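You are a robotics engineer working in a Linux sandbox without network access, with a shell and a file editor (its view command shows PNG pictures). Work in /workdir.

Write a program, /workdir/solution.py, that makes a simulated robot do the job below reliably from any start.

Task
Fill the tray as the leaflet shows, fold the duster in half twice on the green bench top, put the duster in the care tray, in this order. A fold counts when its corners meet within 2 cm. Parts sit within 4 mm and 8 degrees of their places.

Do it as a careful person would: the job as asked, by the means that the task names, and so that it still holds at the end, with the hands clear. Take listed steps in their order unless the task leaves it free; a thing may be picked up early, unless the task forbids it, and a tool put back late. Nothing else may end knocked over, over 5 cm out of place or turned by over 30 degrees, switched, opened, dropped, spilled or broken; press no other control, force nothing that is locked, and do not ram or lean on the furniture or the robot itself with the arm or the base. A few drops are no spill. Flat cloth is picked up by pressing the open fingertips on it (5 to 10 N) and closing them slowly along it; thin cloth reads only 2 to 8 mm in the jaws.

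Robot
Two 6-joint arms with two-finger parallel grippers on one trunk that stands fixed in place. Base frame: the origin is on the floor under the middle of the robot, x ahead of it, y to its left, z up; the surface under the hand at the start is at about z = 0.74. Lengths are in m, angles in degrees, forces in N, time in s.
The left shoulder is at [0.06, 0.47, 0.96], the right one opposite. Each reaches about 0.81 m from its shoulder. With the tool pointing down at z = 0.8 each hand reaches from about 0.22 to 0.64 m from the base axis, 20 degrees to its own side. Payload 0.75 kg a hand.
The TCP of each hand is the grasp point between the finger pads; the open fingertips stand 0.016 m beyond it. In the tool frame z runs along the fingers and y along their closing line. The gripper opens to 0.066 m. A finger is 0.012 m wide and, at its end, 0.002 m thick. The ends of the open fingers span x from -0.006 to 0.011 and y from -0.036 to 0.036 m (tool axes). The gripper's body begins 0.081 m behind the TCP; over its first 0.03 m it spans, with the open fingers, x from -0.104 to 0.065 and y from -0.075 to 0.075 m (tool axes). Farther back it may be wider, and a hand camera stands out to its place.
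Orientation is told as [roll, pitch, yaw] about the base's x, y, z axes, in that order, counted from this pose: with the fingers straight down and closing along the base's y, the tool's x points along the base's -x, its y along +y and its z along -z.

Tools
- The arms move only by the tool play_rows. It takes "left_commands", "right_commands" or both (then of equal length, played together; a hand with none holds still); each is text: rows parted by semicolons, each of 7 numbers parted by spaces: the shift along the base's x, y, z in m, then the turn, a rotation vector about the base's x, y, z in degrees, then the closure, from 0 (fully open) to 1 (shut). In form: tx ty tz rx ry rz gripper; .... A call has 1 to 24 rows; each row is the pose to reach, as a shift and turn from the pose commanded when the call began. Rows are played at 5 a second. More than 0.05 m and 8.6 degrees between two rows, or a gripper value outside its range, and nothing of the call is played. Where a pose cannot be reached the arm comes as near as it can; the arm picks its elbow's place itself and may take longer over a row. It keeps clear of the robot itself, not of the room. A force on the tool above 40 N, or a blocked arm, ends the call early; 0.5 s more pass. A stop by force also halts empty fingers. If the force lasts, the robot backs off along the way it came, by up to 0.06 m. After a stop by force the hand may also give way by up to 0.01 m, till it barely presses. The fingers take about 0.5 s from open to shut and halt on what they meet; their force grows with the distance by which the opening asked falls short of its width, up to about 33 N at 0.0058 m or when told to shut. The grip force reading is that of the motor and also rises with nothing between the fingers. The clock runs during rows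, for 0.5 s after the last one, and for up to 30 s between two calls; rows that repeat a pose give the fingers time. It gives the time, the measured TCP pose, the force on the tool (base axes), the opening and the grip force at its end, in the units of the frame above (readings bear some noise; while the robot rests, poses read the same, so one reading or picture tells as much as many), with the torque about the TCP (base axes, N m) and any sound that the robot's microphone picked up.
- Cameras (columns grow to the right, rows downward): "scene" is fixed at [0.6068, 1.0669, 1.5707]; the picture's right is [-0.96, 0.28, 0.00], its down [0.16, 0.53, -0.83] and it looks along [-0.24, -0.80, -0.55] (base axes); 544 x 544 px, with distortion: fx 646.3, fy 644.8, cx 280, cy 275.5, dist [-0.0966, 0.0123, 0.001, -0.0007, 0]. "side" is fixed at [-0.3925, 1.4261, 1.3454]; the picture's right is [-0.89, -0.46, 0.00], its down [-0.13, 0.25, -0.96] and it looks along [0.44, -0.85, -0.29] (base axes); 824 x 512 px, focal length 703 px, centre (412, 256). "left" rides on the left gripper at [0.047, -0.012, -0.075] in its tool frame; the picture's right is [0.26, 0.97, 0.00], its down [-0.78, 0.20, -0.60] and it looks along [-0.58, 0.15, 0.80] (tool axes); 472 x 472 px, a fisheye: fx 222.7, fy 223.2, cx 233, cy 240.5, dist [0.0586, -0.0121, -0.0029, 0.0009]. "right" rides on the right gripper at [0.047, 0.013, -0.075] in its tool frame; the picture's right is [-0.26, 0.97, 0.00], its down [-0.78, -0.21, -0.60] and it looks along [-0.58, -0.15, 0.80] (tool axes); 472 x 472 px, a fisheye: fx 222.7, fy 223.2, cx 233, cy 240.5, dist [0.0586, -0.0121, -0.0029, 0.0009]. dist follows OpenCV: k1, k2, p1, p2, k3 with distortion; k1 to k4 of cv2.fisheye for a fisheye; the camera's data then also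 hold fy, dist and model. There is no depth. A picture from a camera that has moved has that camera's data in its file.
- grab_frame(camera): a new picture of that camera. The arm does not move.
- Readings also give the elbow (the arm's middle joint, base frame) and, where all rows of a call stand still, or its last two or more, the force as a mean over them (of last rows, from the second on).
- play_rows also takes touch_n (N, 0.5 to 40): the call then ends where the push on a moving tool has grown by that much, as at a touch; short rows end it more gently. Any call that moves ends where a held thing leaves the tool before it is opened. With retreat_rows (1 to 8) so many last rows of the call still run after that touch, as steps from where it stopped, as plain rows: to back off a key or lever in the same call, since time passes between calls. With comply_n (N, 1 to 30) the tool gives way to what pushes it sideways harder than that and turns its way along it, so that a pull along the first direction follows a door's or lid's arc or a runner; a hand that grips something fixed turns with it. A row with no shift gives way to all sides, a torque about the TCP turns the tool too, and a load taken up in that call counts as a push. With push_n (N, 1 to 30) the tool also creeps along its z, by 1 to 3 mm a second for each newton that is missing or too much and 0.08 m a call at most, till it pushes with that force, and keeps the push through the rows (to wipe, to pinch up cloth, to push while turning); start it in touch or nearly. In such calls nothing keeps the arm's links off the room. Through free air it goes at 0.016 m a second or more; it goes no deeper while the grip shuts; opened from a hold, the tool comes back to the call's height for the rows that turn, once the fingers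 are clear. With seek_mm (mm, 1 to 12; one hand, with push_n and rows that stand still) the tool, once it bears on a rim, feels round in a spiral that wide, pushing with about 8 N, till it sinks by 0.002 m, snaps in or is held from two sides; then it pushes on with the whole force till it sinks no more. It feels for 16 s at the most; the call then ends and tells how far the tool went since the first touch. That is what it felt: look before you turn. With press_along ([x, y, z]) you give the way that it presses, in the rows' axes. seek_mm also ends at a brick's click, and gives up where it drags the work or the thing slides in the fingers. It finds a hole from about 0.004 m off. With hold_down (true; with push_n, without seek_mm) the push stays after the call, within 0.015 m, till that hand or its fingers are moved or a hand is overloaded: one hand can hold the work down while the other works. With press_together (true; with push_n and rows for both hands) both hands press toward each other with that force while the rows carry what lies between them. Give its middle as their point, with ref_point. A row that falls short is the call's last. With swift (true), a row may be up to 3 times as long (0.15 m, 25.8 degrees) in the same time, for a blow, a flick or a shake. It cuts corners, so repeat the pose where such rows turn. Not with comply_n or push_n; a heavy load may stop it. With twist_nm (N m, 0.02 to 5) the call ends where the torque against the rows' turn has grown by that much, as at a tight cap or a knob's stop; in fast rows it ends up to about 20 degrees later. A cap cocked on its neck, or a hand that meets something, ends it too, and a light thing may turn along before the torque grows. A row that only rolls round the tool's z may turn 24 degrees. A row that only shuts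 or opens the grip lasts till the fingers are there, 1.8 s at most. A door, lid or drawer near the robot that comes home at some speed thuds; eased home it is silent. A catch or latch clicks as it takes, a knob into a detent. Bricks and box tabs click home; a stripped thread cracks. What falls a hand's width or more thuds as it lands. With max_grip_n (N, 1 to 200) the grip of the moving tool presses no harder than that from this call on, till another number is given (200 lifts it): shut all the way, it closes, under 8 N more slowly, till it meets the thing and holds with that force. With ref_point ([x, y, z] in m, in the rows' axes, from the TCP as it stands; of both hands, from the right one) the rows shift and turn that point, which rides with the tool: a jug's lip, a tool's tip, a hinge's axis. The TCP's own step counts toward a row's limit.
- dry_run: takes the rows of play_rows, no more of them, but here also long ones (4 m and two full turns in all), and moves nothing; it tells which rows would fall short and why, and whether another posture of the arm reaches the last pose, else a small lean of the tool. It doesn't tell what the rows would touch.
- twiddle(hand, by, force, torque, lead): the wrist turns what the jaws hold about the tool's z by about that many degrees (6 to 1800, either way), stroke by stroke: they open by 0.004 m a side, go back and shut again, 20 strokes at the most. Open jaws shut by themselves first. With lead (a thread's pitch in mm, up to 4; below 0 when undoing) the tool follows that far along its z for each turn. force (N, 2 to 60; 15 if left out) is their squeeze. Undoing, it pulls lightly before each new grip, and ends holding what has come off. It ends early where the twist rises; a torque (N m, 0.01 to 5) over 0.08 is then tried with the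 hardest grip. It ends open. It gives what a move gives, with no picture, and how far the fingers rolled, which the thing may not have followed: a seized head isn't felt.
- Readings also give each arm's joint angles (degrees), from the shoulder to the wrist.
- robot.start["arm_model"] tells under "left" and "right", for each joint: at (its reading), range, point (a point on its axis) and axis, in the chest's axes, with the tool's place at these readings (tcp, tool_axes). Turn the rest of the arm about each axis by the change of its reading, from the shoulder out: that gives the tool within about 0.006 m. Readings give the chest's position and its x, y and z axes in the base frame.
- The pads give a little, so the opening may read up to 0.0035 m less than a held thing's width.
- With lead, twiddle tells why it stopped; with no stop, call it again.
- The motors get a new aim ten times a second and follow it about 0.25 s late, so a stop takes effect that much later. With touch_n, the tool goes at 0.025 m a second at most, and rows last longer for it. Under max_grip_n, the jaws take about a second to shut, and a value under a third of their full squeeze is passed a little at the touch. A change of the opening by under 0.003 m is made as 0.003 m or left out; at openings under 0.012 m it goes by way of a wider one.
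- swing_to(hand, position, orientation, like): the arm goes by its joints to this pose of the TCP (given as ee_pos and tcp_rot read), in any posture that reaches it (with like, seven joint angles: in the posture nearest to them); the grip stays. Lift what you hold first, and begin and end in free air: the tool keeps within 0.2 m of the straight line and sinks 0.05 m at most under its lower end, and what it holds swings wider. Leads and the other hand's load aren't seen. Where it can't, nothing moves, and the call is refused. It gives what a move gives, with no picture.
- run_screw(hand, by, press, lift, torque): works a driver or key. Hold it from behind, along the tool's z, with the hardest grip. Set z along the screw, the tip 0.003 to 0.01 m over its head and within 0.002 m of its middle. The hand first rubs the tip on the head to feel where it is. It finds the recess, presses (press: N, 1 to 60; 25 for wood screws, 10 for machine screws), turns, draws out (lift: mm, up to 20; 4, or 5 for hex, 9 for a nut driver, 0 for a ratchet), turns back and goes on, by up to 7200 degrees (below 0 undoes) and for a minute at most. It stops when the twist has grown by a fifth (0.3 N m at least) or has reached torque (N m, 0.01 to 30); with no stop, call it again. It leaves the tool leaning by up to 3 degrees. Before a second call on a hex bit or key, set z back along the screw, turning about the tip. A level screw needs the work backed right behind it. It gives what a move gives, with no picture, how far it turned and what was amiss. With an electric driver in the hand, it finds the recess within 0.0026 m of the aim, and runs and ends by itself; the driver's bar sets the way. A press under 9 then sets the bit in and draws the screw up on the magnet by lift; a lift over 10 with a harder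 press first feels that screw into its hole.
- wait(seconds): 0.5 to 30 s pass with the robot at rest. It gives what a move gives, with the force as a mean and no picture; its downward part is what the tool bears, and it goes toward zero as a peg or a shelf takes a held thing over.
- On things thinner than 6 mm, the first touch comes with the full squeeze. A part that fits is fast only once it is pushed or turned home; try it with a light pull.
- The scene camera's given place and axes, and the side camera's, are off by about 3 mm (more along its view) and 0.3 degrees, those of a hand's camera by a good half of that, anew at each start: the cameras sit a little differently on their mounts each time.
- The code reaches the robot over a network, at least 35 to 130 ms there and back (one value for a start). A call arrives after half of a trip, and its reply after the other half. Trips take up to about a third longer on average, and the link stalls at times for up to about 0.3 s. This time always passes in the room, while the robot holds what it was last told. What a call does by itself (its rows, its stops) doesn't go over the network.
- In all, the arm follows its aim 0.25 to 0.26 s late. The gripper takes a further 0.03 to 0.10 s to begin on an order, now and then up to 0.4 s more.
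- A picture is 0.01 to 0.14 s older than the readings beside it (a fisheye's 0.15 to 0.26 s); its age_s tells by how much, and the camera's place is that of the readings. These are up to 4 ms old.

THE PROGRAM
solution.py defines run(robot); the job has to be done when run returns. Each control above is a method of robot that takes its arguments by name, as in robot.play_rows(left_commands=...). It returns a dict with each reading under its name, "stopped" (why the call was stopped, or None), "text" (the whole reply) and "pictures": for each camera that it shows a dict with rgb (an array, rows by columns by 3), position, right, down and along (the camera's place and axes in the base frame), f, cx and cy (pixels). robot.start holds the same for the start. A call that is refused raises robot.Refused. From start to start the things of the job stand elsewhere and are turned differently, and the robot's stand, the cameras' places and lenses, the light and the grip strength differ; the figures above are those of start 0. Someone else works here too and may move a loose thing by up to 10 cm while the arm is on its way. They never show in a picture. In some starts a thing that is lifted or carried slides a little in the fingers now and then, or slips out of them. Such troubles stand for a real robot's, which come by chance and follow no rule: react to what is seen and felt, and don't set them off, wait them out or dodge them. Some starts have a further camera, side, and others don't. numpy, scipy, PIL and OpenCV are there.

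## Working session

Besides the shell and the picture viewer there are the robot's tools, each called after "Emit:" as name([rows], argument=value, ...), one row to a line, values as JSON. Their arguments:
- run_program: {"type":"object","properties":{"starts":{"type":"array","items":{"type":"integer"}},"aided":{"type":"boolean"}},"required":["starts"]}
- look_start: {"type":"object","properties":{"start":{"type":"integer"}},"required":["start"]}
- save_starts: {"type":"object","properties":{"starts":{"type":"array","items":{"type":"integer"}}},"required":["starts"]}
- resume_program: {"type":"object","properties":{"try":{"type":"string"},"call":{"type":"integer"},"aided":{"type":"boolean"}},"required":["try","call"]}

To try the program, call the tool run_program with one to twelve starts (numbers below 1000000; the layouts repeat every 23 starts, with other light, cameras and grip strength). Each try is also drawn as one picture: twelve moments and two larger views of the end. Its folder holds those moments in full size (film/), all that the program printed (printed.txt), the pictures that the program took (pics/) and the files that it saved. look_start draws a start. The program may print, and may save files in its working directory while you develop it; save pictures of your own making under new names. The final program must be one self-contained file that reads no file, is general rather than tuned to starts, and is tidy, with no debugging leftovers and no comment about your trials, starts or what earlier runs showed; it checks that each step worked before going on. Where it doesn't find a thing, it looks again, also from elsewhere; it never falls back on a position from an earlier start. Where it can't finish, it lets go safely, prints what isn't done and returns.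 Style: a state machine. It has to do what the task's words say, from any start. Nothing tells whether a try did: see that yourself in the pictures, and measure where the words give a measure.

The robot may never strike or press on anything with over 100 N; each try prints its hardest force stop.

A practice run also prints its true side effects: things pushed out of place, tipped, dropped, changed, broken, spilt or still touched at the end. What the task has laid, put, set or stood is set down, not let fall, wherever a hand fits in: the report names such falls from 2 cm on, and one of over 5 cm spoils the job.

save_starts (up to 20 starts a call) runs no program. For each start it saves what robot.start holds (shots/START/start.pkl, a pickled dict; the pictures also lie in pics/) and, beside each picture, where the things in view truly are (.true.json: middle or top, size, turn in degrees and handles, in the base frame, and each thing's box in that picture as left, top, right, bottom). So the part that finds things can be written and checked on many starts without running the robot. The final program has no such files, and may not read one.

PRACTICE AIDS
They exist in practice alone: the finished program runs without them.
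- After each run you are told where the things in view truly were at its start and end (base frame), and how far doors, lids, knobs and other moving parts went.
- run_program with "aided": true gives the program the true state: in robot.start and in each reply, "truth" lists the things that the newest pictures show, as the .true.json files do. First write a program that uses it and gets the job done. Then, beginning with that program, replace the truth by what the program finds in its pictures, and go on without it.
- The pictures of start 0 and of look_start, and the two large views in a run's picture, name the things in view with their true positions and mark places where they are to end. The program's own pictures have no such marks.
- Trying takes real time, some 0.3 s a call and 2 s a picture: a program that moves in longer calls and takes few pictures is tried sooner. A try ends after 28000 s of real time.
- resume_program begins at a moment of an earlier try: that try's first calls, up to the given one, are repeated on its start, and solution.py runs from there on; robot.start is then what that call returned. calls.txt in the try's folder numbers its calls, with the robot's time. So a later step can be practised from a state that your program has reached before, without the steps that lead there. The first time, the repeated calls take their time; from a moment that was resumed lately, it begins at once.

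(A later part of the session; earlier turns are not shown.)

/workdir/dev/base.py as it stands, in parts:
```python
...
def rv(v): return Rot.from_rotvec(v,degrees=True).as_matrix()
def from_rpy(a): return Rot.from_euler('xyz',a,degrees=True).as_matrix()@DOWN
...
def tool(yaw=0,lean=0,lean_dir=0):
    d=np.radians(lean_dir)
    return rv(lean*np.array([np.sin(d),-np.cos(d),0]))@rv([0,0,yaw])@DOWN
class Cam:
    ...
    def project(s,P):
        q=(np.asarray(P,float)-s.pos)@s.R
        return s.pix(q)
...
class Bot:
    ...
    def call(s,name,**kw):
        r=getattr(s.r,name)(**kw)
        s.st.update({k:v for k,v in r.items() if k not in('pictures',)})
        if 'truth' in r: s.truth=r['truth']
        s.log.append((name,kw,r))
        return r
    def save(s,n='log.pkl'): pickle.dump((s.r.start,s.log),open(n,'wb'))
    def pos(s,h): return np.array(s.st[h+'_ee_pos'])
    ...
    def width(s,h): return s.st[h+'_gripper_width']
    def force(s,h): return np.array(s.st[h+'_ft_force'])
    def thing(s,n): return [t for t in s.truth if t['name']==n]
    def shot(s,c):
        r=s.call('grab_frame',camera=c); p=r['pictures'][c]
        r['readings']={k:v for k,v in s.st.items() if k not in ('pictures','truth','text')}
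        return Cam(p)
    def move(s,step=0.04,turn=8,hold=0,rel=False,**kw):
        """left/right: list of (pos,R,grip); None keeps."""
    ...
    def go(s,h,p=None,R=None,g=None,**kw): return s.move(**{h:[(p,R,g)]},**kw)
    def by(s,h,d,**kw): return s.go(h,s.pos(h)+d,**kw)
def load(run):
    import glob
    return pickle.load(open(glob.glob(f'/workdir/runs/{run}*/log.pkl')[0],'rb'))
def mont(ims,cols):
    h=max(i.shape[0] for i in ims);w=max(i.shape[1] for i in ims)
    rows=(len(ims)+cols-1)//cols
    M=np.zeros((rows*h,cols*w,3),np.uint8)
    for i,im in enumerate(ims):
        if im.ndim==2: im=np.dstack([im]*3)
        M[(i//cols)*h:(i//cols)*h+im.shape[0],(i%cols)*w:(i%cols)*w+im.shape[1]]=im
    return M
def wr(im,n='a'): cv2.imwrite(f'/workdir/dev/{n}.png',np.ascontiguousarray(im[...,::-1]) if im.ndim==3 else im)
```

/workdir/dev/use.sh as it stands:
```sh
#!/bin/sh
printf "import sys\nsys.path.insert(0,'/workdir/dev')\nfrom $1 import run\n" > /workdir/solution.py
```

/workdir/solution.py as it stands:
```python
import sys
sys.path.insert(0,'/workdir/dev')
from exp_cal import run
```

View /workdir/dev/a.png

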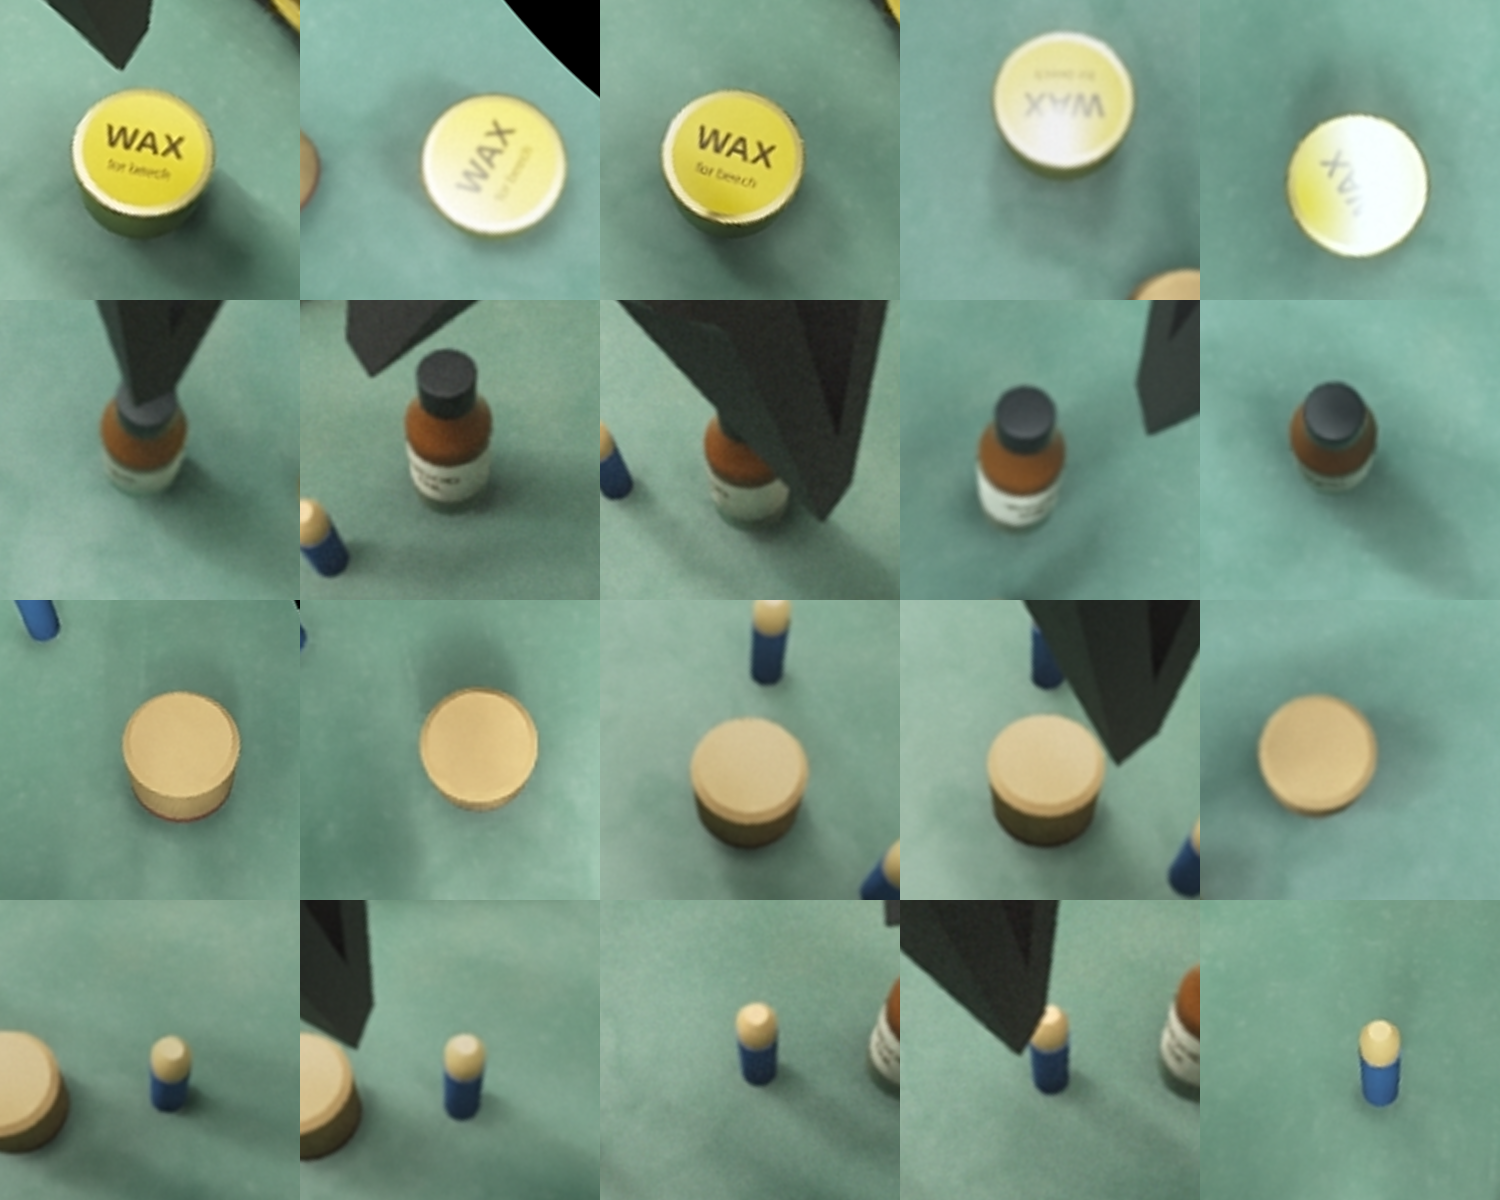

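View /workdir/dev/b.png

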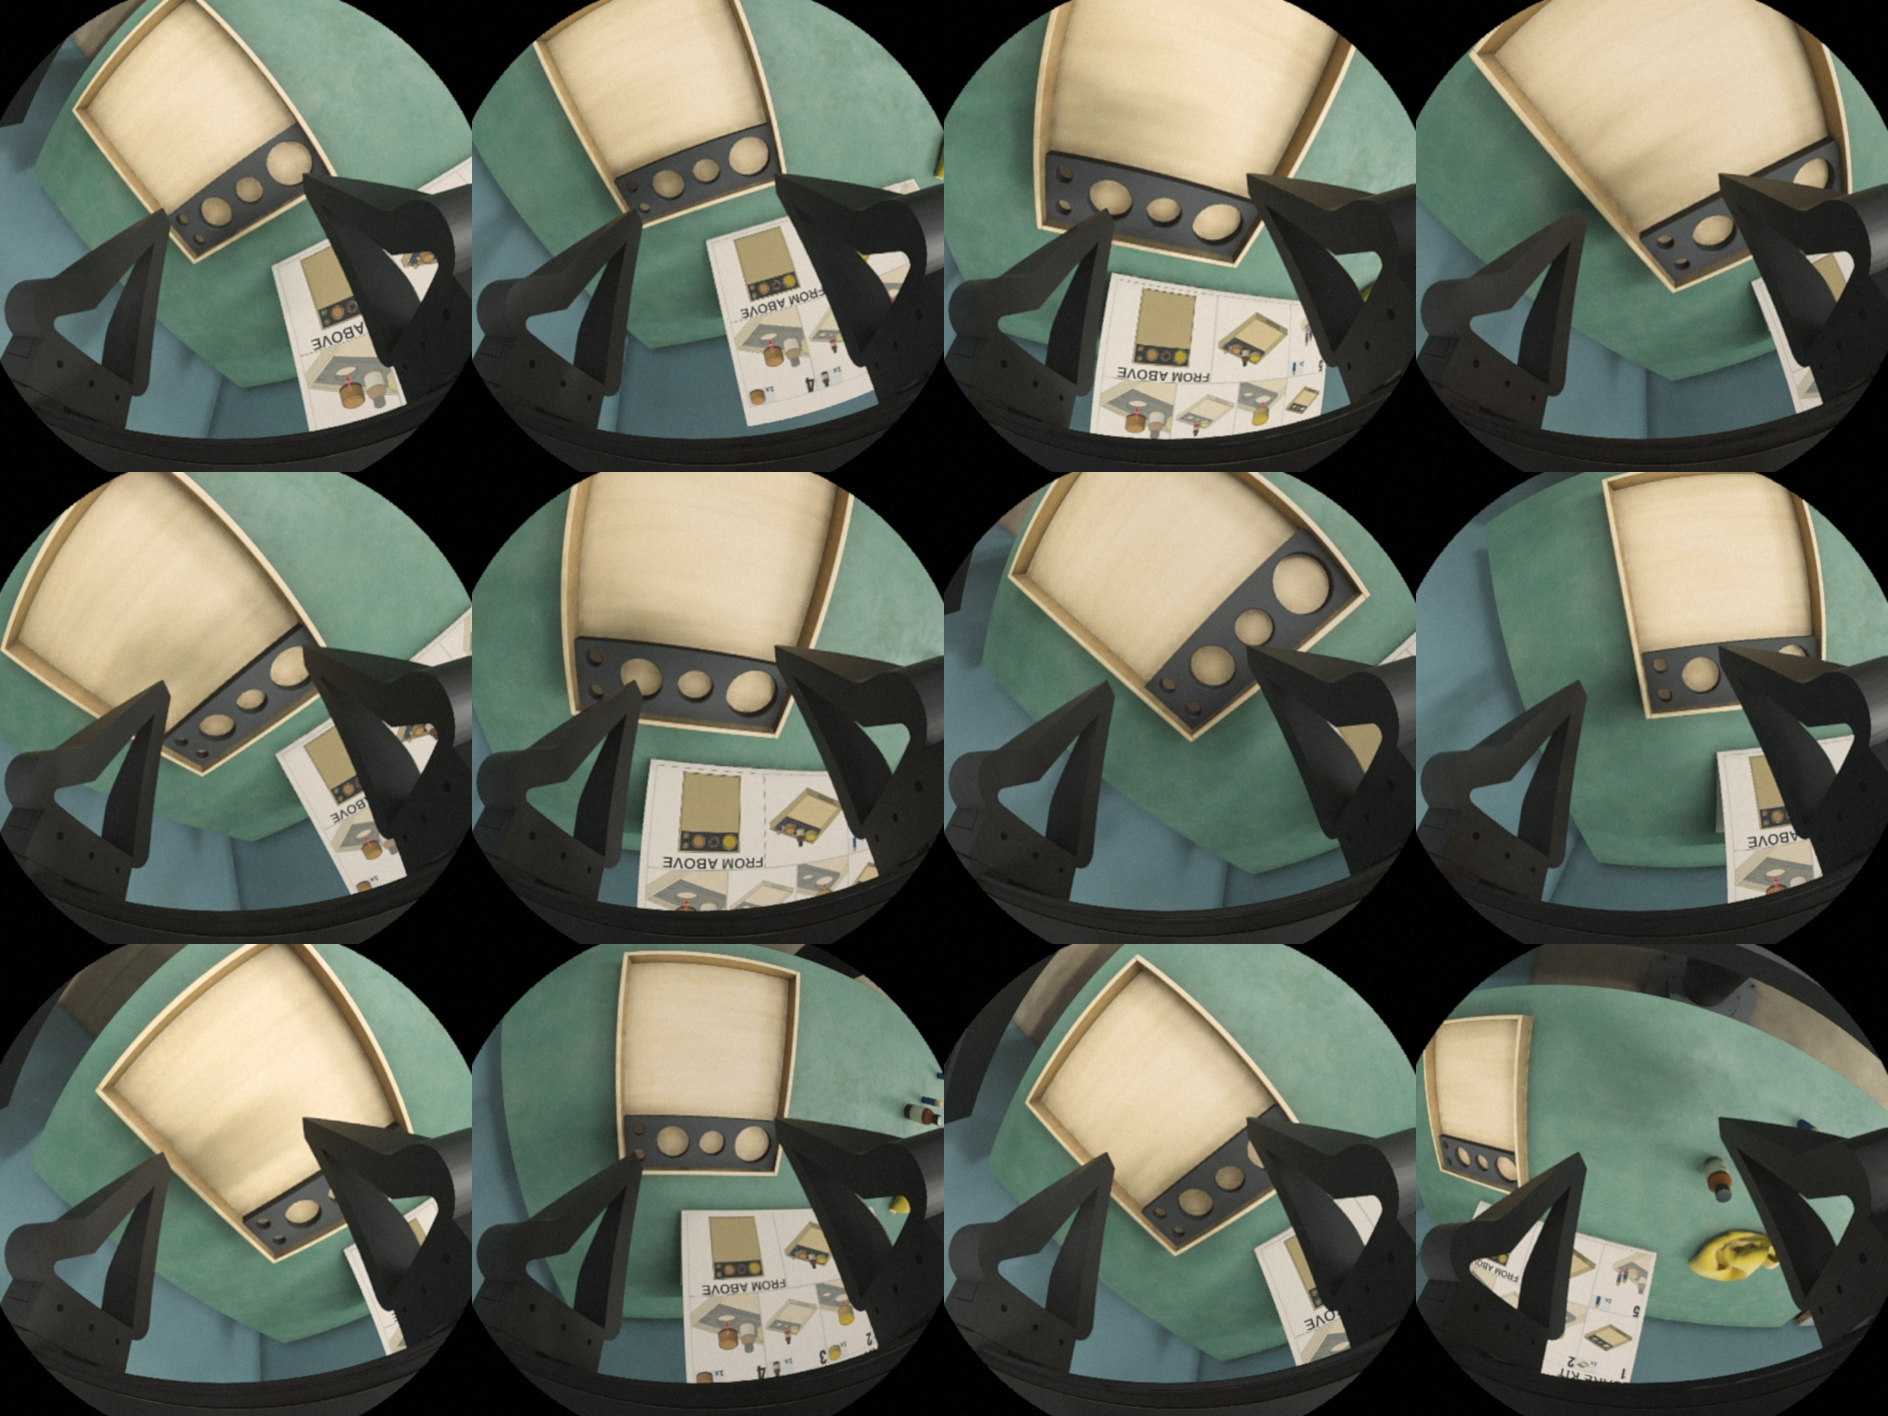

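```bash
cd /workdir/dev; cat > fit0.py <<'E'
from base import *
import copy
from scipy.optimize import least_squares
PROF={'wax tin':[(0.0,0.0255),(0.029,0.0265),(0.031,0.0255)],'cork sanding block':[(0,0.022),(0.031,0.022),(0.034,0.0195)],
 'filler stick':[(0,0.008),(0.042,0.008),(0.048,0.0062),(0.052,0.003)],'oil bottle':[(0,0.017),(0.053,0.017),(0.07,0.0105),(0.084,0.0105)]}
def benchness(rgb):
    f=cv2.GaussianBlur(rgb.astype(np.float32),(0,0),0.8)+8
    a=np.log(f[...,1]/f[...,0]); b=np.log(f[...,2]/f[...,1]); v=f[...,1]
    m=(a>0.12)&(b<-0.03)&(v>70)
    b0=np.median(b[m])
    return np.clip((a-0.07)/0.06,0,1)*np.clip((0.16-abs(b-b0))/0.05,0,1)*np.clip((v-55)/15,0,1)
def samp(im,uv):
    sh=uv.shape[:-1]; uv=uv.reshape(sh[0],-1,2).astype(np.float32)
    o=cv2.remap(im,uv[...,0],uv[...,1],cv2.INTER_LINEAR)
    return o.reshape(sh+im.shape[2:])
def search(img,bn,uv,n,L):
    s=np.arange(-L-3,L+3.01,0.5); t=n[:,::-1]*[1,-1]
    q=uv[:,None]+s[None,:,None]*n[:,None]
    pr=sum(samp(img,q+k*t[:,None]) for k in(-1,0,1))/3; B=samp(bn,q)
    g=np.linalg.norm(pr[:,8:-4]-pr[:,4:-8],axis=2)
    ins=pr[:,:-12].max(2)>45
    sc=np.minimum(g,25+0.2*g)*B[:,12:]*(1-B[:,:-12])*ins*np.exp(-0.5*(s[6:-6]/L)**2)
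    i=sc.argmax(1); ok=(sc.max(1)>8)&(i>1)&(i<sc.shape[1]-2)
    i=np.clip(i,2,sc.shape[1]-3); r=np.arange(len(i))[:,None]; idx=i[:,None]+np.arange(-2,3)
    w=g[r,idx]; w=(w-w.min(1,keepdims=True))+1e-6
    d=(w*s[6:-6][idx]).sum(1)/w.sum(1)
    return d,ok
def outline(c,name,xy,N=28):
    a=np.linspace(0,2*np.pi,72,endpoint=False); pr=np.array(PROF[name])
    P=np.concatenate([np.stack([xy[0]+r*np.cos(a),xy[1]+r*np.sin(a),np.full_like(a,0.74+z)],1) for z,r in pr])
    z=np.array([*xy,0.76])-c.pos; z/=np.linalg.norm(z); x=np.cross(z,[1,0.2,0]); x/=np.linalg.norm(x); y=np.cross(z,x)
    d=P-c.pos; m=np.stack([d@x,d@y],1)/(d@z)[:,None]
    h=cv2.convexHull((m*1000).astype(np.float32),returnPoints=False)[:,0]; h=np.append(h,h[0])
    l=np.append(0,np.cumsum(np.linalg.norm(np.diff(m[h],axis=0),axis=1)))
    f=lambda t:np.stack([np.interp(t%l[-1],l,P[h,k]) for k in range(3)],1)
    t=np.linspace(0,l[-1],N,endpoint=False); Q=f(t); e=l[-1]/150
    T=c.project(f(t+e))-c.project(f(t-e)); n=T[:,::-1]*[1,-1]; n/=np.linalg.norm(n,axis=1,keepdims=True)
    n*=np.sign(((c.project(Q)-c.project(Q.mean(0)))*n).sum(1))[:,None]
    return Q,n
def line(c,A,B,out,N):
    t=np.linspace(0.03,0.97,N)[:,None]; Q=A+t*(B-A); u=c.project(Q)
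    T=c.project(Q+0.001*(B-A))-u; n=T[:,::-1]*[1,-1]; n/=np.linalg.norm(n,axis=1,keepdims=True)
    n*=np.sign(((c.project(Q+0.002*out)-u)*n).sum(1))[:,None]
    return Q,n
def model(c,truth):
    o=[]
    for t in truth:
        if t['name'] in PROF: o.append(outline(c,t['name'],t['centre'][:2]))
        if t['name']=='care tray' and 'top' in t:
            C=np.array([t['top'][0]+0.037,t['top'][1],0.74]); hs=np.array([0.152,0.116,0])
            for ax in (0,1):
                for sg in(-1,1):
                    out=np.eye(3)[ax]*sg; al=np.eye(3)[1-ax]*hs[1-ax]; M=C+out*hs[ax]
                    if (c.pos-M)@out<0: M=M+[0,0,0.03]
                    o.append(line(c,M-al,M+al,out,30))
        if t['name']=='green bench top':
            C=np.array(t['top']);
            o.append(line(c,C+[-0.37,-0.64,0],C+[-0.37,0.64,0],np.array([1.,0,0])*-1,60)); o[-1]=(o[-1][0],-o[-1][1])
    Q=np.concatenate([x[0] for x in o]); n=np.concatenate([x[1] for x in o])
    u=c.project(Q); k=(np.linalg.norm(u-c.c,axis=1)<245)&(u.min(1)>6)&(u.max(1)<465)&(((Q-c.pos)@c.R[:,2])>0)
    return Q[k],n[k]
def moved(c,x,piv):
    d=copy.copy(c); R=rv(x[3:]); d.R=R@c.R; d.pos=piv+R@(c.pos-piv)+x[:3]/1000; return d
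def fit(c,truth,piv,x0):
    img=c.rgb.astype(np.float32); bn=benchness(c.rgb); x=np.array(x0,float)
    for L in (16,12,8,8,5,4,3,3):
        d=moved(c,x,piv); Q,n=model(d,truth)
        u=d.project(Q); off,ok=search(img,bn,u,n,L); tg=(u+off[:,None]*n)[ok]; Q=Q[ok]; n=n[ok]
        if len(Q)<20: return None
        f=lambda x:np.r_[((moved(c,x,piv).project(Q)-tg)*n).sum(1),(x-x0)/np.r_[20,20,20,6,6,6]*(L/3)]
        r=least_squares(f,x,loss='cauchy',f_scale=L/4); x=r.x
    e=r.fun[:-6]; cov=np.linalg.inv(r.jac.T@r.jac)
    return x,np.sqrt(np.diag(cov)),(abs(e)<1).sum(),np.median(abs(e)),(Q,tg,n)
if __name__=='__main__':
  import sys
  np.set_printoptions(precision=1,suppress=True,linewidth=200,formatter={'float':lambda v:f'{v:6.1f}'})
  res={}
  for run in sys.argv[1:]:
    st,log=load(run); ims=[]; res[run]=[]
    for n,k,r in log:
        if n!='grab_frame' or k['camera']=='scene': continue
        h=k['camera']; c=Cam(r['pictures'][h]); piv=np.array(r['readings'][h+'_ee_pos'])
        o=fit(c,st['truth'],piv,np.zeros(6))
        if o is None: continue
        im=c.rgb.copy()
        Q,_=model(moved(c,o[0],piv),st['truth'])
        for u in moved(c,o[0],piv).project(Q): cv2.circle(im,tuple(np.int32(u*8)),6,(255,0,0),-1,cv2.LINE_AA,3)
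        ims.append(im); res[run].append((h,r['readings'],o))
        if run==sys.argv[1]: print(h[0],piv*100,np.array(r['readings'][h+'_tcp_rot']),'err',o[0],'sd',o[1][[2,3]],o[2],round(o[3],2))
    wr(mont(ims[::4],4))
  pickle.dump(res,open('fit0.pkl','wb'))
E
python3 fit0.py 004_start3 004_start10 004_start0
```

```text
l [  42.7   38.2   89.4] [  -1.3    0.5  -29.2] err [   0.3   -0.2    6.0   -2.5    0.9    2.1] sd [   1.8    0.4] 94 0.27
l [  51.0   16.1   91.8] [   3.9    1.9   19.3] err [  -3.5   -0.5    4.4   -2.3    1.2    0.4] sd [   1.4    0.3] 100 0.31
l [  48.9   19.3   93.1] [   5.8    5.9   15.9] err [  -2.6   -0.4    5.2   -2.6    1.2    0.6] sd [   1.3    0.3] 106 0.29
l [  33.4   31.2   95.3] [  -1.9   -0.2  -52.8] err [  -6.2    1.3    2.6   -3.3   -0.2    1.8] sd [   0.9    0.2] 149 0.33
l [  38.9   32.8   91.0] [  -1.9   -6.0   14.1] err [  -2.9    0.1    3.2   -2.6    1.3    2.1] sd [   0.7    0.4] 72 0.36
l [  41.9    9.8   92.1] [  -1.6   -2.8  -43.1] err [  -1.7    3.5    3.2   -2.4    1.2    1.8] sd [   1.0    0.2] 88 0.3
l [  37.0   14.0   96.3] [  10.3   15.1    4.1] err [ -20.0   -5.4   -1.4   -0.7   -3.5    0.0] sd [   1.4    0.4] 82 0.65
l [  38.4   21.9   99.7] [  -1.0    9.9  -45.3] err [  -1.8   -0.8    5.4   -2.6    1.6    0.8] sd [   0.8    0.2] 133 0.36
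l [  51.0   30.5   94.6] [   8.4   11.8    5.6] err [  -0.7   -0.0    5.4   -3.1    1.2    0.7] sd [   1.4    0.6] 80 0.27
l [  38.4   10.6   99.8] [  -2.7   11.7  -63.6] err [   0.0   -0.1    5.0   -2.2    1.9    0.9] sd [   1.0    0.1] 144 0.3
l [  42.9    9.0   95.3] [   0.0    1.0  -54.9] err [  -7.6    1.0    3.6   -1.9   -0.6    1.2] sd [   1.5    0.3] 121 0.31
l [  48.0   26.4   97.7] [   1.3    1.2    5.0] err [  -5.5   -5.5    6.8   -1.8    0.4    0.7] sd [   1.2    0.4] 115 0.29
l [  33.5   23.6   93.7] [   0.7    0.4    9.1] err [  -1.6   -0.4    3.5   -2.3    2.4    1.8] sd [   0.6    0.3] 118 0.34
l [  34.0   27.6   97.8] [   0.5    4.3  -29.6] err [ -45.9  -11.6   -6.1    0.2  -10.4    0.8] sd [   1.3    0.4] 70 0.6
l [  44.4   14.0   98.4] [  13.1    2.0   19.0] err [ -24.5   -4.5   10.8   -1.5   -3.8   -0.6] sd [   2.2    0.4] 95 0.57
l [  42.7   22.7   96.0] [  -8.2   11.8  -51.0] err [ -11.2   -4.6    5.0   -2.1   -2.1    0.8] sd [   0.9    0.2] 110 0.7
l [  35.7   33.7   96.6] [  10.4   12.5    4.1] err [ -20.5    2.1   -0.8   -3.9   -4.1    0.7] sd [   1.3    0.5] 73 0.82
l [  48.2   11.7   97.3] [  -0.3   -0.3  -25.6] err [  -2.4    1.6    4.4   -2.4    1.3   -0.1] sd [   0.8    0.1] 108 0.27
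l [  36.4    7.8   97.4] [  -1.0   -4.1  -19.9] err [  -4.2    3.6    0.3   -2.4    1.5    1.1] sd [   0.9    0.2] 120 0.32
l [  49.4   36.0   94.2] [  -0.5    5.5  -17.3] err [   1.3   -0.1    4.2   -3.1    1.2    1.3] sd [   2.3    0.4] 95 0.27
l [  38.2    4.9   95.2] [   2.5    8.0  -57.2] err [   0.3    2.0    2.7   -2.0    2.0    0.9] sd [   1.1    0.2] 126 0.27
l [  46.4   34.4   90.1] [  -2.1   11.4  -23.7] err [  -0.3   -0.2    5.1   -3.0    0.9    1.7] sd [   1.5    0.3] 108 0.26
r [  51.5  -32.2   95.0] [  -9.3    9.9  -21.0] err [   2.7   -0.6   -0.5   -2.1   -2.6   -0.6] sd [   1.5    0.5] 91 0.07
r [  48.1  -35.5   96.3] [   1.3   -2.5   -1.6] err [   3.3    0.2    1.6   -1.8   -2.3   -0.2] sd [   0.8    0.6] 72 0.07
r [  46.6  -37.1   87.2] [   0.2   -3.4   35.5] err [   3.4    3.0    1.2   -1.6   -2.2    0.5] sd [   0.3    0.4] 59 0.05
r [  43.2  -43.3   85.8] [   0.0   -2.4  -14.0] err [   2.5    0.1    1.1   -2.0   -2.1    0.8] sd [   1.8    0.8] 51 0.08
r [  43.0  -32.1   88.4] [   5.3   -5.7  -23.2] err [   2.3    1.9    1.8   -1.1   -2.3    0.6] sd [   1.0    0.4] 63 0.06
r [  48.2  -36.8   87.8] [   2.6    3.5   28.0] err [   3.5    1.8   -0.4   -1.9   -2.2    0.3] sd [   0.3    0.5] 59 0.07
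r [  51.6  -39.5   88.8] [ -12.3    8.4  -32.8] err [   0.5   -4.4   -0.3   -1.7   -3.1    0.5] sd [   0.5    0.3] 67 0.06
r [  49.8  -44.9   93.8] [  -5.5   14.9    5.9] err [   3.8   -0.5   -0.4   -2.9   -2.2   -0.0] sd [   3.2    1.4] 55 0.09
r [  37.8  -40.0   88.6] [  -1.9    3.9  -21.2] err [   2.5   -1.1    0.2   -2.0   -2.2    0.6] sd [   0.4    0.4] 85 0.07
r [  49.3  -39.5   97.7] [   7.7    9.7   22.4] err [   3.3    1.2   -1.7   -3.0   -1.9   -0.7] sd [   0.8    0.2] 94 0.1
r [  45.9  -33.6   92.4] [  -7.3   12.5  -27.3] err [   2.2   -1.4   -1.1   -2.2   -2.5   -0.1] sd [   0.5    0.3] 98 0.06
r [  34.3   -5.4   96.9] [  -5.0    4.6   30.4] err [   6.5    5.3  -14.0   -0.9   -3.6   -0.5] sd [   1.1    0.2] 96 0.22
r [  33.2    9.7   95.1] [  -0.7  -21.2   68.8] err [   1.9   10.5    6.1    1.0   -1.3   -0.8] sd [   1.3    0.4] 100 0.24
r [  35.3    1.0   90.8] [  -3.9   -6.5   57.5] err [  -3.8    9.2   -6.4    3.0   -6.1   -0.1] sd [   1.4    0.3] 83 0.71
r [  35.9   -2.3   89.6] [  -6.1    5.5   -2.8] err [  -3.3    6.0   -0.2    0.0   -4.9   -0.8] sd [   0.6    0.2] 131 0.28
r [  37.6    9.0   90.4] [  11.0  -17.3   37.1] err [   0.9    8.3    3.9    1.0   -1.8   -0.8] sd [   0.9    0.2] 114 0.24
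r [  40.8   -3.8   89.2] [  -6.6    1.1    8.8] err [   1.8    6.6    0.8    0.1   -3.3   -0.7] sd [   0.5    0.2] 109 0.21
r [  44.0  -14.4   91.3] [   1.5    2.0   31.6] err [   3.7    4.4   -0.8   -0.3   -3.1   -0.1] sd [   0.9    0.5] 90 0.19
r [  44.7   -8.3   97.4] [   0.3   -1.7   17.6] err [   2.8    5.5    0.6   -0.2   -3.0   -0.9] sd [   0.4    0.2] 149 0.2
r [  39.1    5.1   94.3] [  17.0  -10.1   20.3] err [   2.9    6.8    1.9    0.4   -1.6   -1.0] sd [   1.5    0.3] 110 0.23
r [  35.5    3.9   88.3] [   3.7   -2.5    7.4] err [   1.4    7.2    2.3    0.7   -2.5   -0.5] sd [   0.7    0.2] 91 0.22
r [  36.9   -5.4   91.7] [   6.7   10.2   57.4] err [   2.2    9.4   -2.0   -0.4   -3.0   -0.8] sd [   0.4    0.2] 127 0.23
```

View /workdir/dev/a.png

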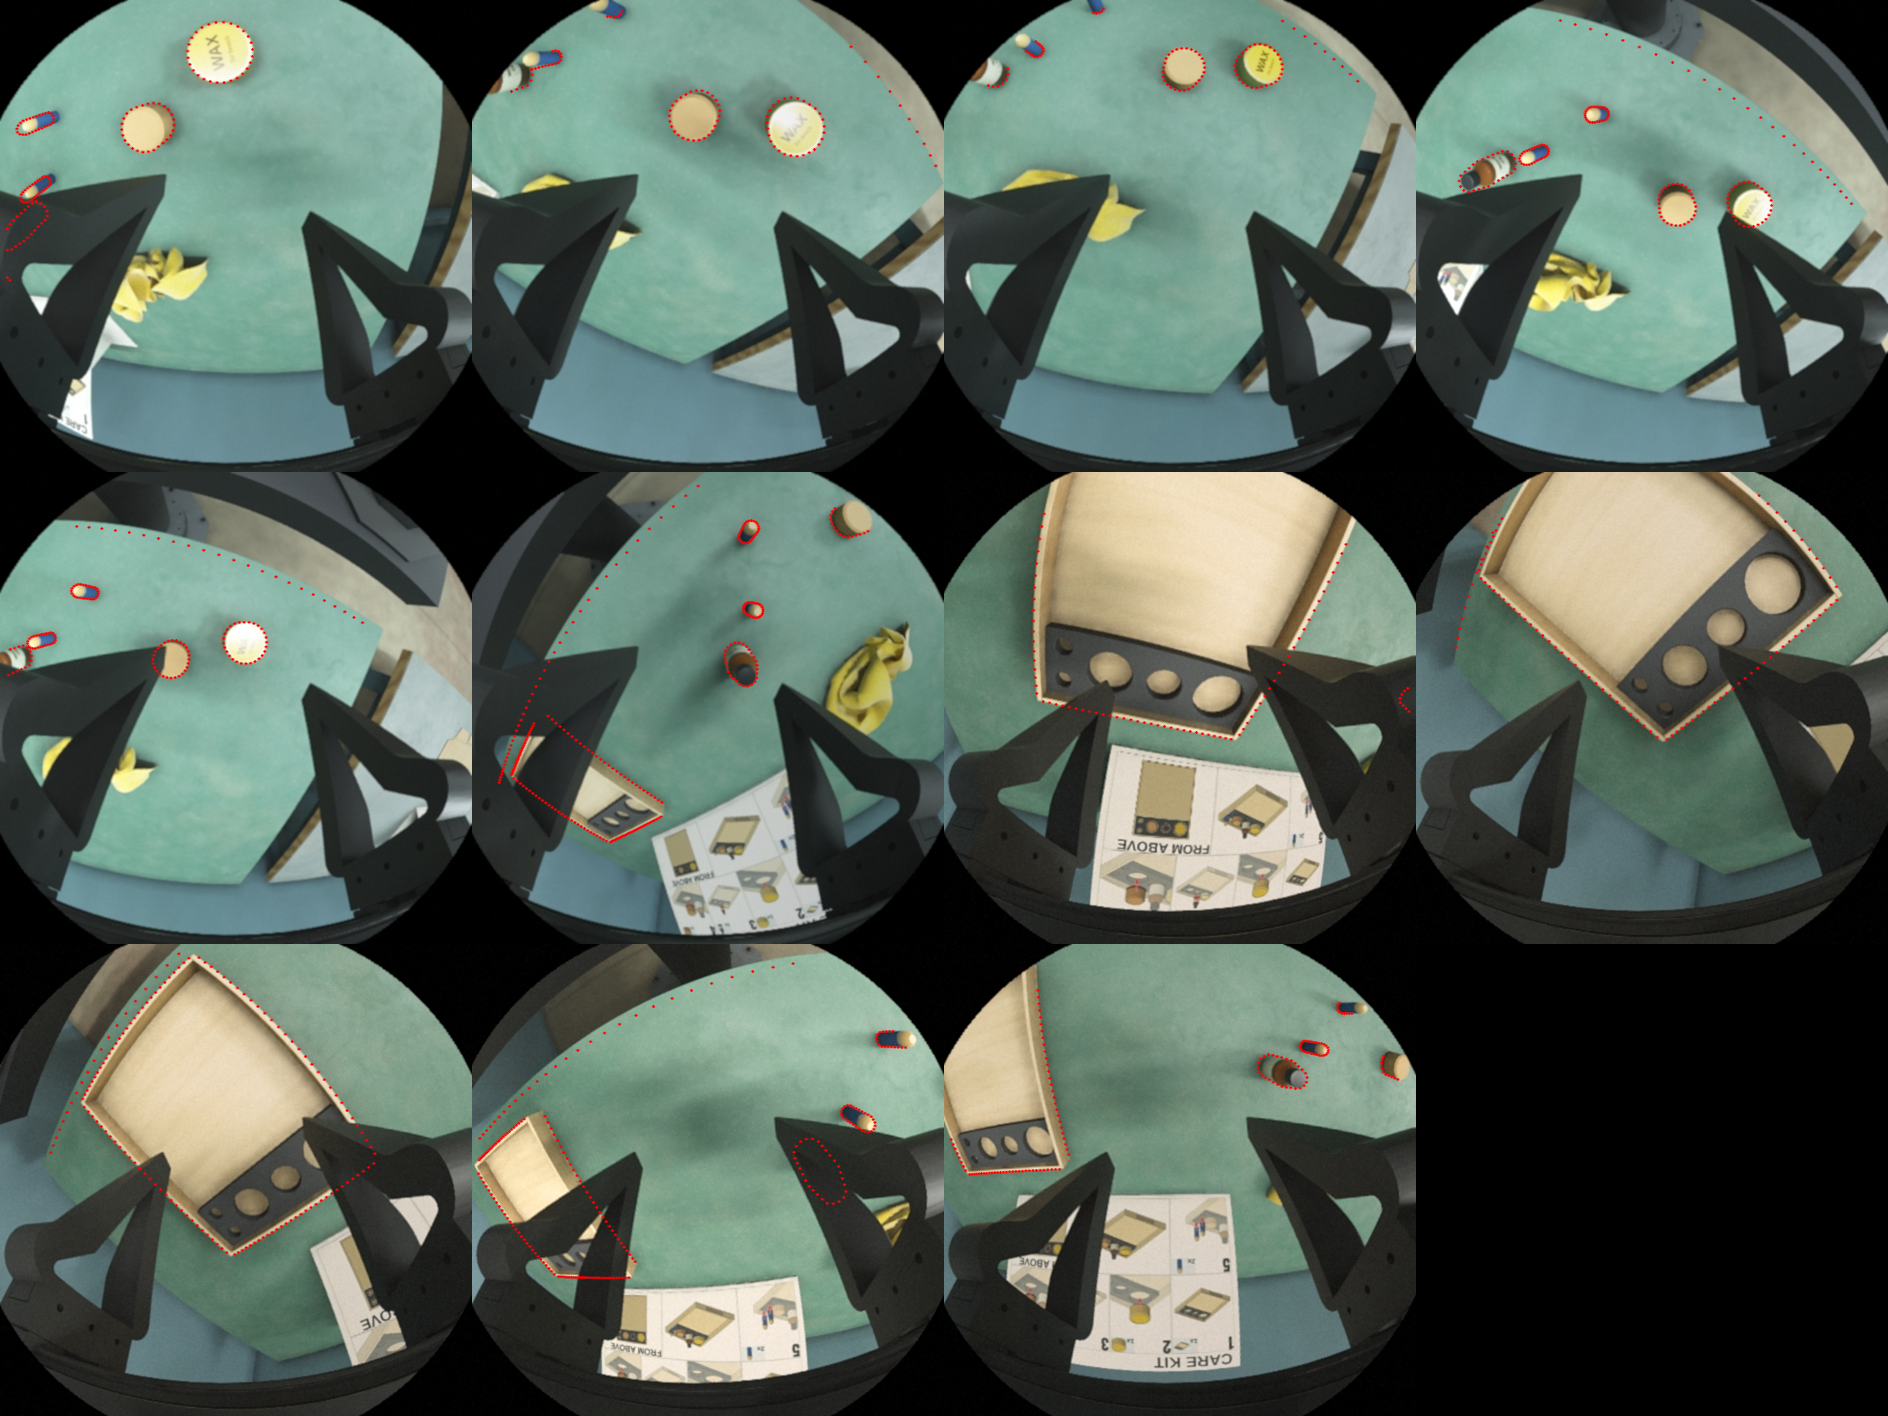

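```bash
cd /workdir/dev; sed -i 's/\[-0.37,/[-0.38,/g' fit0.py; python3 fit0.py 004_start3 004_start10 004_start0 >/dev/null; cat > fit1.py <<'E'
from fit0 import *
np.set_printoptions(precision=1,suppress=True,linewidth=200,formatter={'float':lambda v:f'{v:5.1f}'})
res=pickle.load(open('fit0.pkl','rb'))
def chain(am,q):
    R=np.eye(3); t=np.zeros(3); ax=[];pt=[]
    for i in (0,1,3,4,5,6):
        a=np.array(am['axis'][i]); p=np.array(am['point'][i]); ax.append(R@a); pt.append(R@p+t)
        Ri=rv(a*(q[i]-am['at'][i])); t=t+R@(p-Ri@p); R=R@Ri
    return np.array(ax),np.array(pt)+[0,0,0.96],R@am['tcp']+t+[0,0,0.96]
for run,L in res.items():
    st,log=load(run)
    for h in ('left','right'):
        S=[(rd,o) for hh,rd,o in L if hh==h and o[3]<0.45]
        A=[];Y=[];W=[]
        for rd,o in S:
            ax,pt,tcp=chain(st['arm_model'][h],rd[h+'_joint angles']); p=np.array(rd[h+'_ee_pos']); R=from_rpy(rd[h+'_tcp_rot'])
            J=np.vstack([np.cross(ax,p-pt).T*1000*np.pi/180,ax.T])
            T=np.block([[R,np.zeros((3,3))],[np.zeros((3,3)),R]])
            c=np.cross(np.eye(3),p-pt[1]).T*1000*np.pi/180
            B=np.block([[np.eye(3),c],[np.zeros((3,3)),np.eye(3)]])
            g=np.array([np.cross(pt[4]-pt[i],[0,0,-1])@ax[i] for i in(1,2)]+[np.cross(p-pt[i],[0,0,-1])@ax[i] for i in(3,4)])
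            A.append(np.hstack([J,T,B,J[:,1:5]*g])); Y.append(o[0]); W.append(1/np.hypot(o[1]*0.4,[.5,.5,.5,.1,.1,.1]))
        A=np.array(A);Y=np.array(Y);W=np.array(W)
        print(run,h,len(S),'mean',Y.mean(0),'sd',Y.std(0))
        for name,sig in (('joint',[3]*6+[1e-3]*16),('joint+tool',[3]*6+[10]*3+[2]*3+[1e-3]*10),('all',[3]*6+[10]*3+[2]*3+[5]*3+[1]*3+[3]*4),):
            M=np.vstack([(A*W[...,None]).reshape(-1,22),np.diag(1/np.array(sig))]); y=np.r_[(Y*W).ravel(),np.zeros(22)]
            x=np.linalg.lstsq(M,y,rcond=None)[0]; e=Y-A@x
            print('  ',name.ljust(10),'res',e.std(0),'|',x[:6],x[6:12],*((x[12:18],x[18:]) if name=='all' else ()))
E
python3 fit1.py
```

```text
004_start3 left 22 mean [ -1.9   0.2   4.7  -2.6   1.4   1.0] sd [  2.3   2.1   1.3   0.4   0.6   0.6]
   joint      res [  2.2   1.9   1.3   0.3   0.4   0.3] | [ -1.2  -0.8   0.4   3.0   0.1  -0.7] [  0.0   0.0  -0.0   0.0  -0.0   0.0]
   joint+tool res [  1.7   1.5   1.2   0.3   0.4   0.2] | [ -1.0  -0.1   0.2   3.0  -0.2  -0.3] [  2.2   2.5  -4.6   0.1  -0.2   0.1]
   all        res [  1.6   1.4   1.0   0.3   0.5   0.2] | [ -0.6  -1.1   1.8   3.2   0.0   0.1] [  2.5   2.5  -5.6   0.2  -0.3   0.2] [  3.9   1.1  -4.0   0.2  -0.1   0.1] [  1.0  -4.5   0.7  -1.5]
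004_start3 right 22 mean [  2.5   4.0   0.9  -0.9  -2.4  -0.3] sd [  0.8   4.0   1.9   1.3   0.5   0.6]
   joint      res [  1.7   2.1   0.8   0.2   0.3   0.1] | [  1.1  -0.5   0.6  -2.3  -2.1   1.9] [ -0.0  -0.0   0.0  -0.0   0.0   0.0]
   joint+tool res [  1.8   1.4   0.8   0.2   0.3   0.1] | [  1.5  -0.9   1.4  -2.4  -2.5   1.4] [ -3.4  -2.1  -0.1  -0.1   0.2   0.8]
   all        res [  0.7   0.5   0.4   0.1   0.2   0.1] | [  0.7  -1.3   0.2  -2.6  -1.5   1.0] [ -2.9  -2.6  -0.5  -0.2  -0.1   0.6] [ -5.8   4.9  -0.3  -0.4   0.9   0.1] [  0.7  -1.1  -0.0   0.1]
004_start10 left 14 mean [ -2.3  -6.6   3.7  -0.9  -1.8   3.5] sd [  2.1   2.2   3.0   0.8   1.3   3.0]
   joint      res [  2.5   2.5   3.5   0.6   1.1   3.0] | [  0.8  -0.9   0.8  -0.1  -1.9   4.3] [  0.0   0.0   0.0   0.0  -0.0  -0.0]
   joint+tool res [  3.7   2.4   3.1   0.8   1.6   2.8] | [  1.6  -0.3  -1.2  -2.0   0.2   3.9] [  0.8   0.1   5.3   2.5  -0.5  -1.2]
   all        res [  2.4   3.3   4.1   0.6   1.3   2.8] | [ -0.5  -5.8  -3.4  -4.0   1.9   2.4] [ -0.1   3.1   5.6   1.8  -0.7  -0.9] [-19.6 -18.5  -6.4   0.3   4.0   0.1] [  5.5   2.1   9.3  10.4]
004_start10 right 22 mean [  0.8  -1.2   2.7  -2.5  -1.7   3.1] sd [  1.7   2.9   1.4   1.4   1.9   0.9]
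   joint      res [  1.4   0.9   1.1   0.4   0.3   0.2] | [  1.3  -0.4   0.2  -3.8  -0.7  -1.2] [  0.0  -0.0  -0.0  -0.0   0.0  -0.0]
   joint+tool res [  1.1   0.8   0.9   0.3   0.3   0.2] | [  1.5  -0.3   0.7  -3.8  -1.6  -0.7] [  0.2  -2.4  -3.6   0.1   0.3  -0.2]
   all        res [  0.9   0.7   0.6   0.2   0.3   0.2] | [  1.2  -0.6   0.4  -3.8  -1.2  -0.8] [ -0.0  -2.4  -4.6  -0.0  -0.0  -0.3] [ -1.0   1.5  -0.9  -0.3   0.6   0.1] [ -0.1  -0.3  -0.5  -2.7]
004_start0 left 20 mean [ -1.5  -4.2   0.2  -4.0   1.9   1.4] sd [  2.6   2.8   2.7   1.0   1.8   0.8]
   joint      res [  2.8   2.3   2.5   0.9   1.0   0.1] | [ -1.6  -0.4   0.5   4.8  -0.9  -0.9] [ -0.0  -0.0   0.0  -0.0  -0.0   0.0]
   joint+tool res [  2.7   2.0   2.6   0.9   1.0   0.1] | [ -1.8  -0.7   0.4   5.0  -0.5  -1.1] [ -1.1  -1.9   3.3  -0.3  -0.1   0.1]
   all        res [  2.8   2.0   2.0   0.7   0.8   0.2] | [ -1.8  -4.2  -0.8   5.2  -0.4  -1.7] [ -1.1  -1.4  11.0  -0.1  -0.0  -0.2] [  1.6  -3.5   5.6   1.7   1.5   0.2] [  1.3   6.4   0.9   6.7]
004_start0 right 22 mean [  0.0   0.5   0.8   1.0   0.7  -2.8] sd [  1.0   0.7   0.9   0.3   0.7   0.3]
   joint      res [  0.8   0.7   0.9   0.1   0.2   0.1] | [ -0.5   0.0  -0.1   1.4   0.1   2.1] [  0.0  -0.0  -0.0  -0.0  -0.0   0.0]
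   joint+tool res [  0.8   0.6   0.8   0.1   0.2   0.1] | [ -0.4   0.2   0.0   1.4  -0.1   1.5] [ -0.4  -0.7  -2.2  -0.1  -0.1   0.7]
   all        res [  0.8   0.5   0.7   0.1   0.2   0.1] | [ -0.4  -0.4   0.4   1.4   0.1   1.5] [ -0.8  -0.4  -1.6  -0.1   0.0   0.6] [ -1.2  -0.1  -0.6   0.0  -0.0  -0.0] [  1.1  -2.2  -0.3  -0.2]
```

```bash
cd /workdir/dev; cat >> base.py <<'E'
SH={'left':np.array([0.06,0.47,0.96]),'right':np.array([0.06,-0.47,0.96])}
def reach_tool(h,p,yaw,lim=0.585):
    p=np.array(p,float); az=np.degrees(np.arctan2(*(p-SH[h])[1::-1]))
    for lean in range(0,80):
        R=tool(yaw,lean,az)
        if np.linalg.norm(p-0.2*R[:,2]-SH[h])<lim: break
    return R
def azim(h,p): return np.degrees(np.arctan2(*(np.array(p)-SH[h])[1::-1]))
E
cat > exp_c1.py <<'E'
from base import *
def run(robot):
    b=Bot(robot)
    def dus(tag=''):
        b.shot('scene'); d=b.thing('duster')
        if d: print(tag,np.array(d[0]['own_corners']).round(3).tolist(),d[0]['lies_open'],d[0]['top_z']); return d[0]
    def rep(t,h='left'): print(t,b.st['clock'],b.pos(h),b.st[h+'_tcp_rot'],b.force(h),b.width(h),b.st[h+'_gripper_force'],b.st['stopped'])
    d=b.thing('duster')[0]; c=np.array(d['own_corners'][0]); m=np.array(d['centre'])
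    u=(m-c)[:2]; u/=np.linalg.norm(u)
    p=np.array([*(c[:2]+0.02*u),0.80])
    b.go('right',[0.3,-0.15,1.0],tool(60,50,60))
    R=reach_tool('left',p,azim('left',p))
    b.go('left',p+[0,0,0.08],R,0.3); b.go('left',p,R,hold=2); b.go('left',p-[0,0,0.02],R,hold=2); rep('above'); b.shot('left')
    b.go('left',p-[0,0,0.06],R,touch_n=4,step=0.005); rep('touch'); b.shot('left')
    b.go('left',push_n=7,hold=4); rep('push'); 
    b.move(left=[(None,None,g) for g in np.linspace(0.35,1,12)],push_n=7,hold=3); rep('shut'); b.shot('left')
    b.by('left',[0,0,0.05],step=0.02); rep('lift'); b.shot('left'); dus()
    b.go('left',[0.52,0.25,1.0],step=0.03); dus('mid')
    b.go('left',[0.50,0.2,1.2],tool(-30,40,-30),step=0.03,hold=5); rep('hang'); dus('hang'); b.shot('side'); b.shot('right');b.shot('left')
    b.call('wait',seconds=2); dus('hang')
    b.move(left=[([0.52,0.1,1.15],tool(-30,40,-30)),([0.52,0.15,1.0],tool(-30,20,-30)),([0.52,0.3,0.85],tool(-30,0,0)),([0.52,0.45,0.78],tool(-30,0,0))],step=0.03); rep('laid'); dus('laid')
    b.go('left',g=0,hold=3); b.go('left',[0.5,0.3,1.0],tool(0),hold=2); b.shot('left'); dus('end')
    b.save()
E
./use.sh exp_c1
```

```text
(no output)
```

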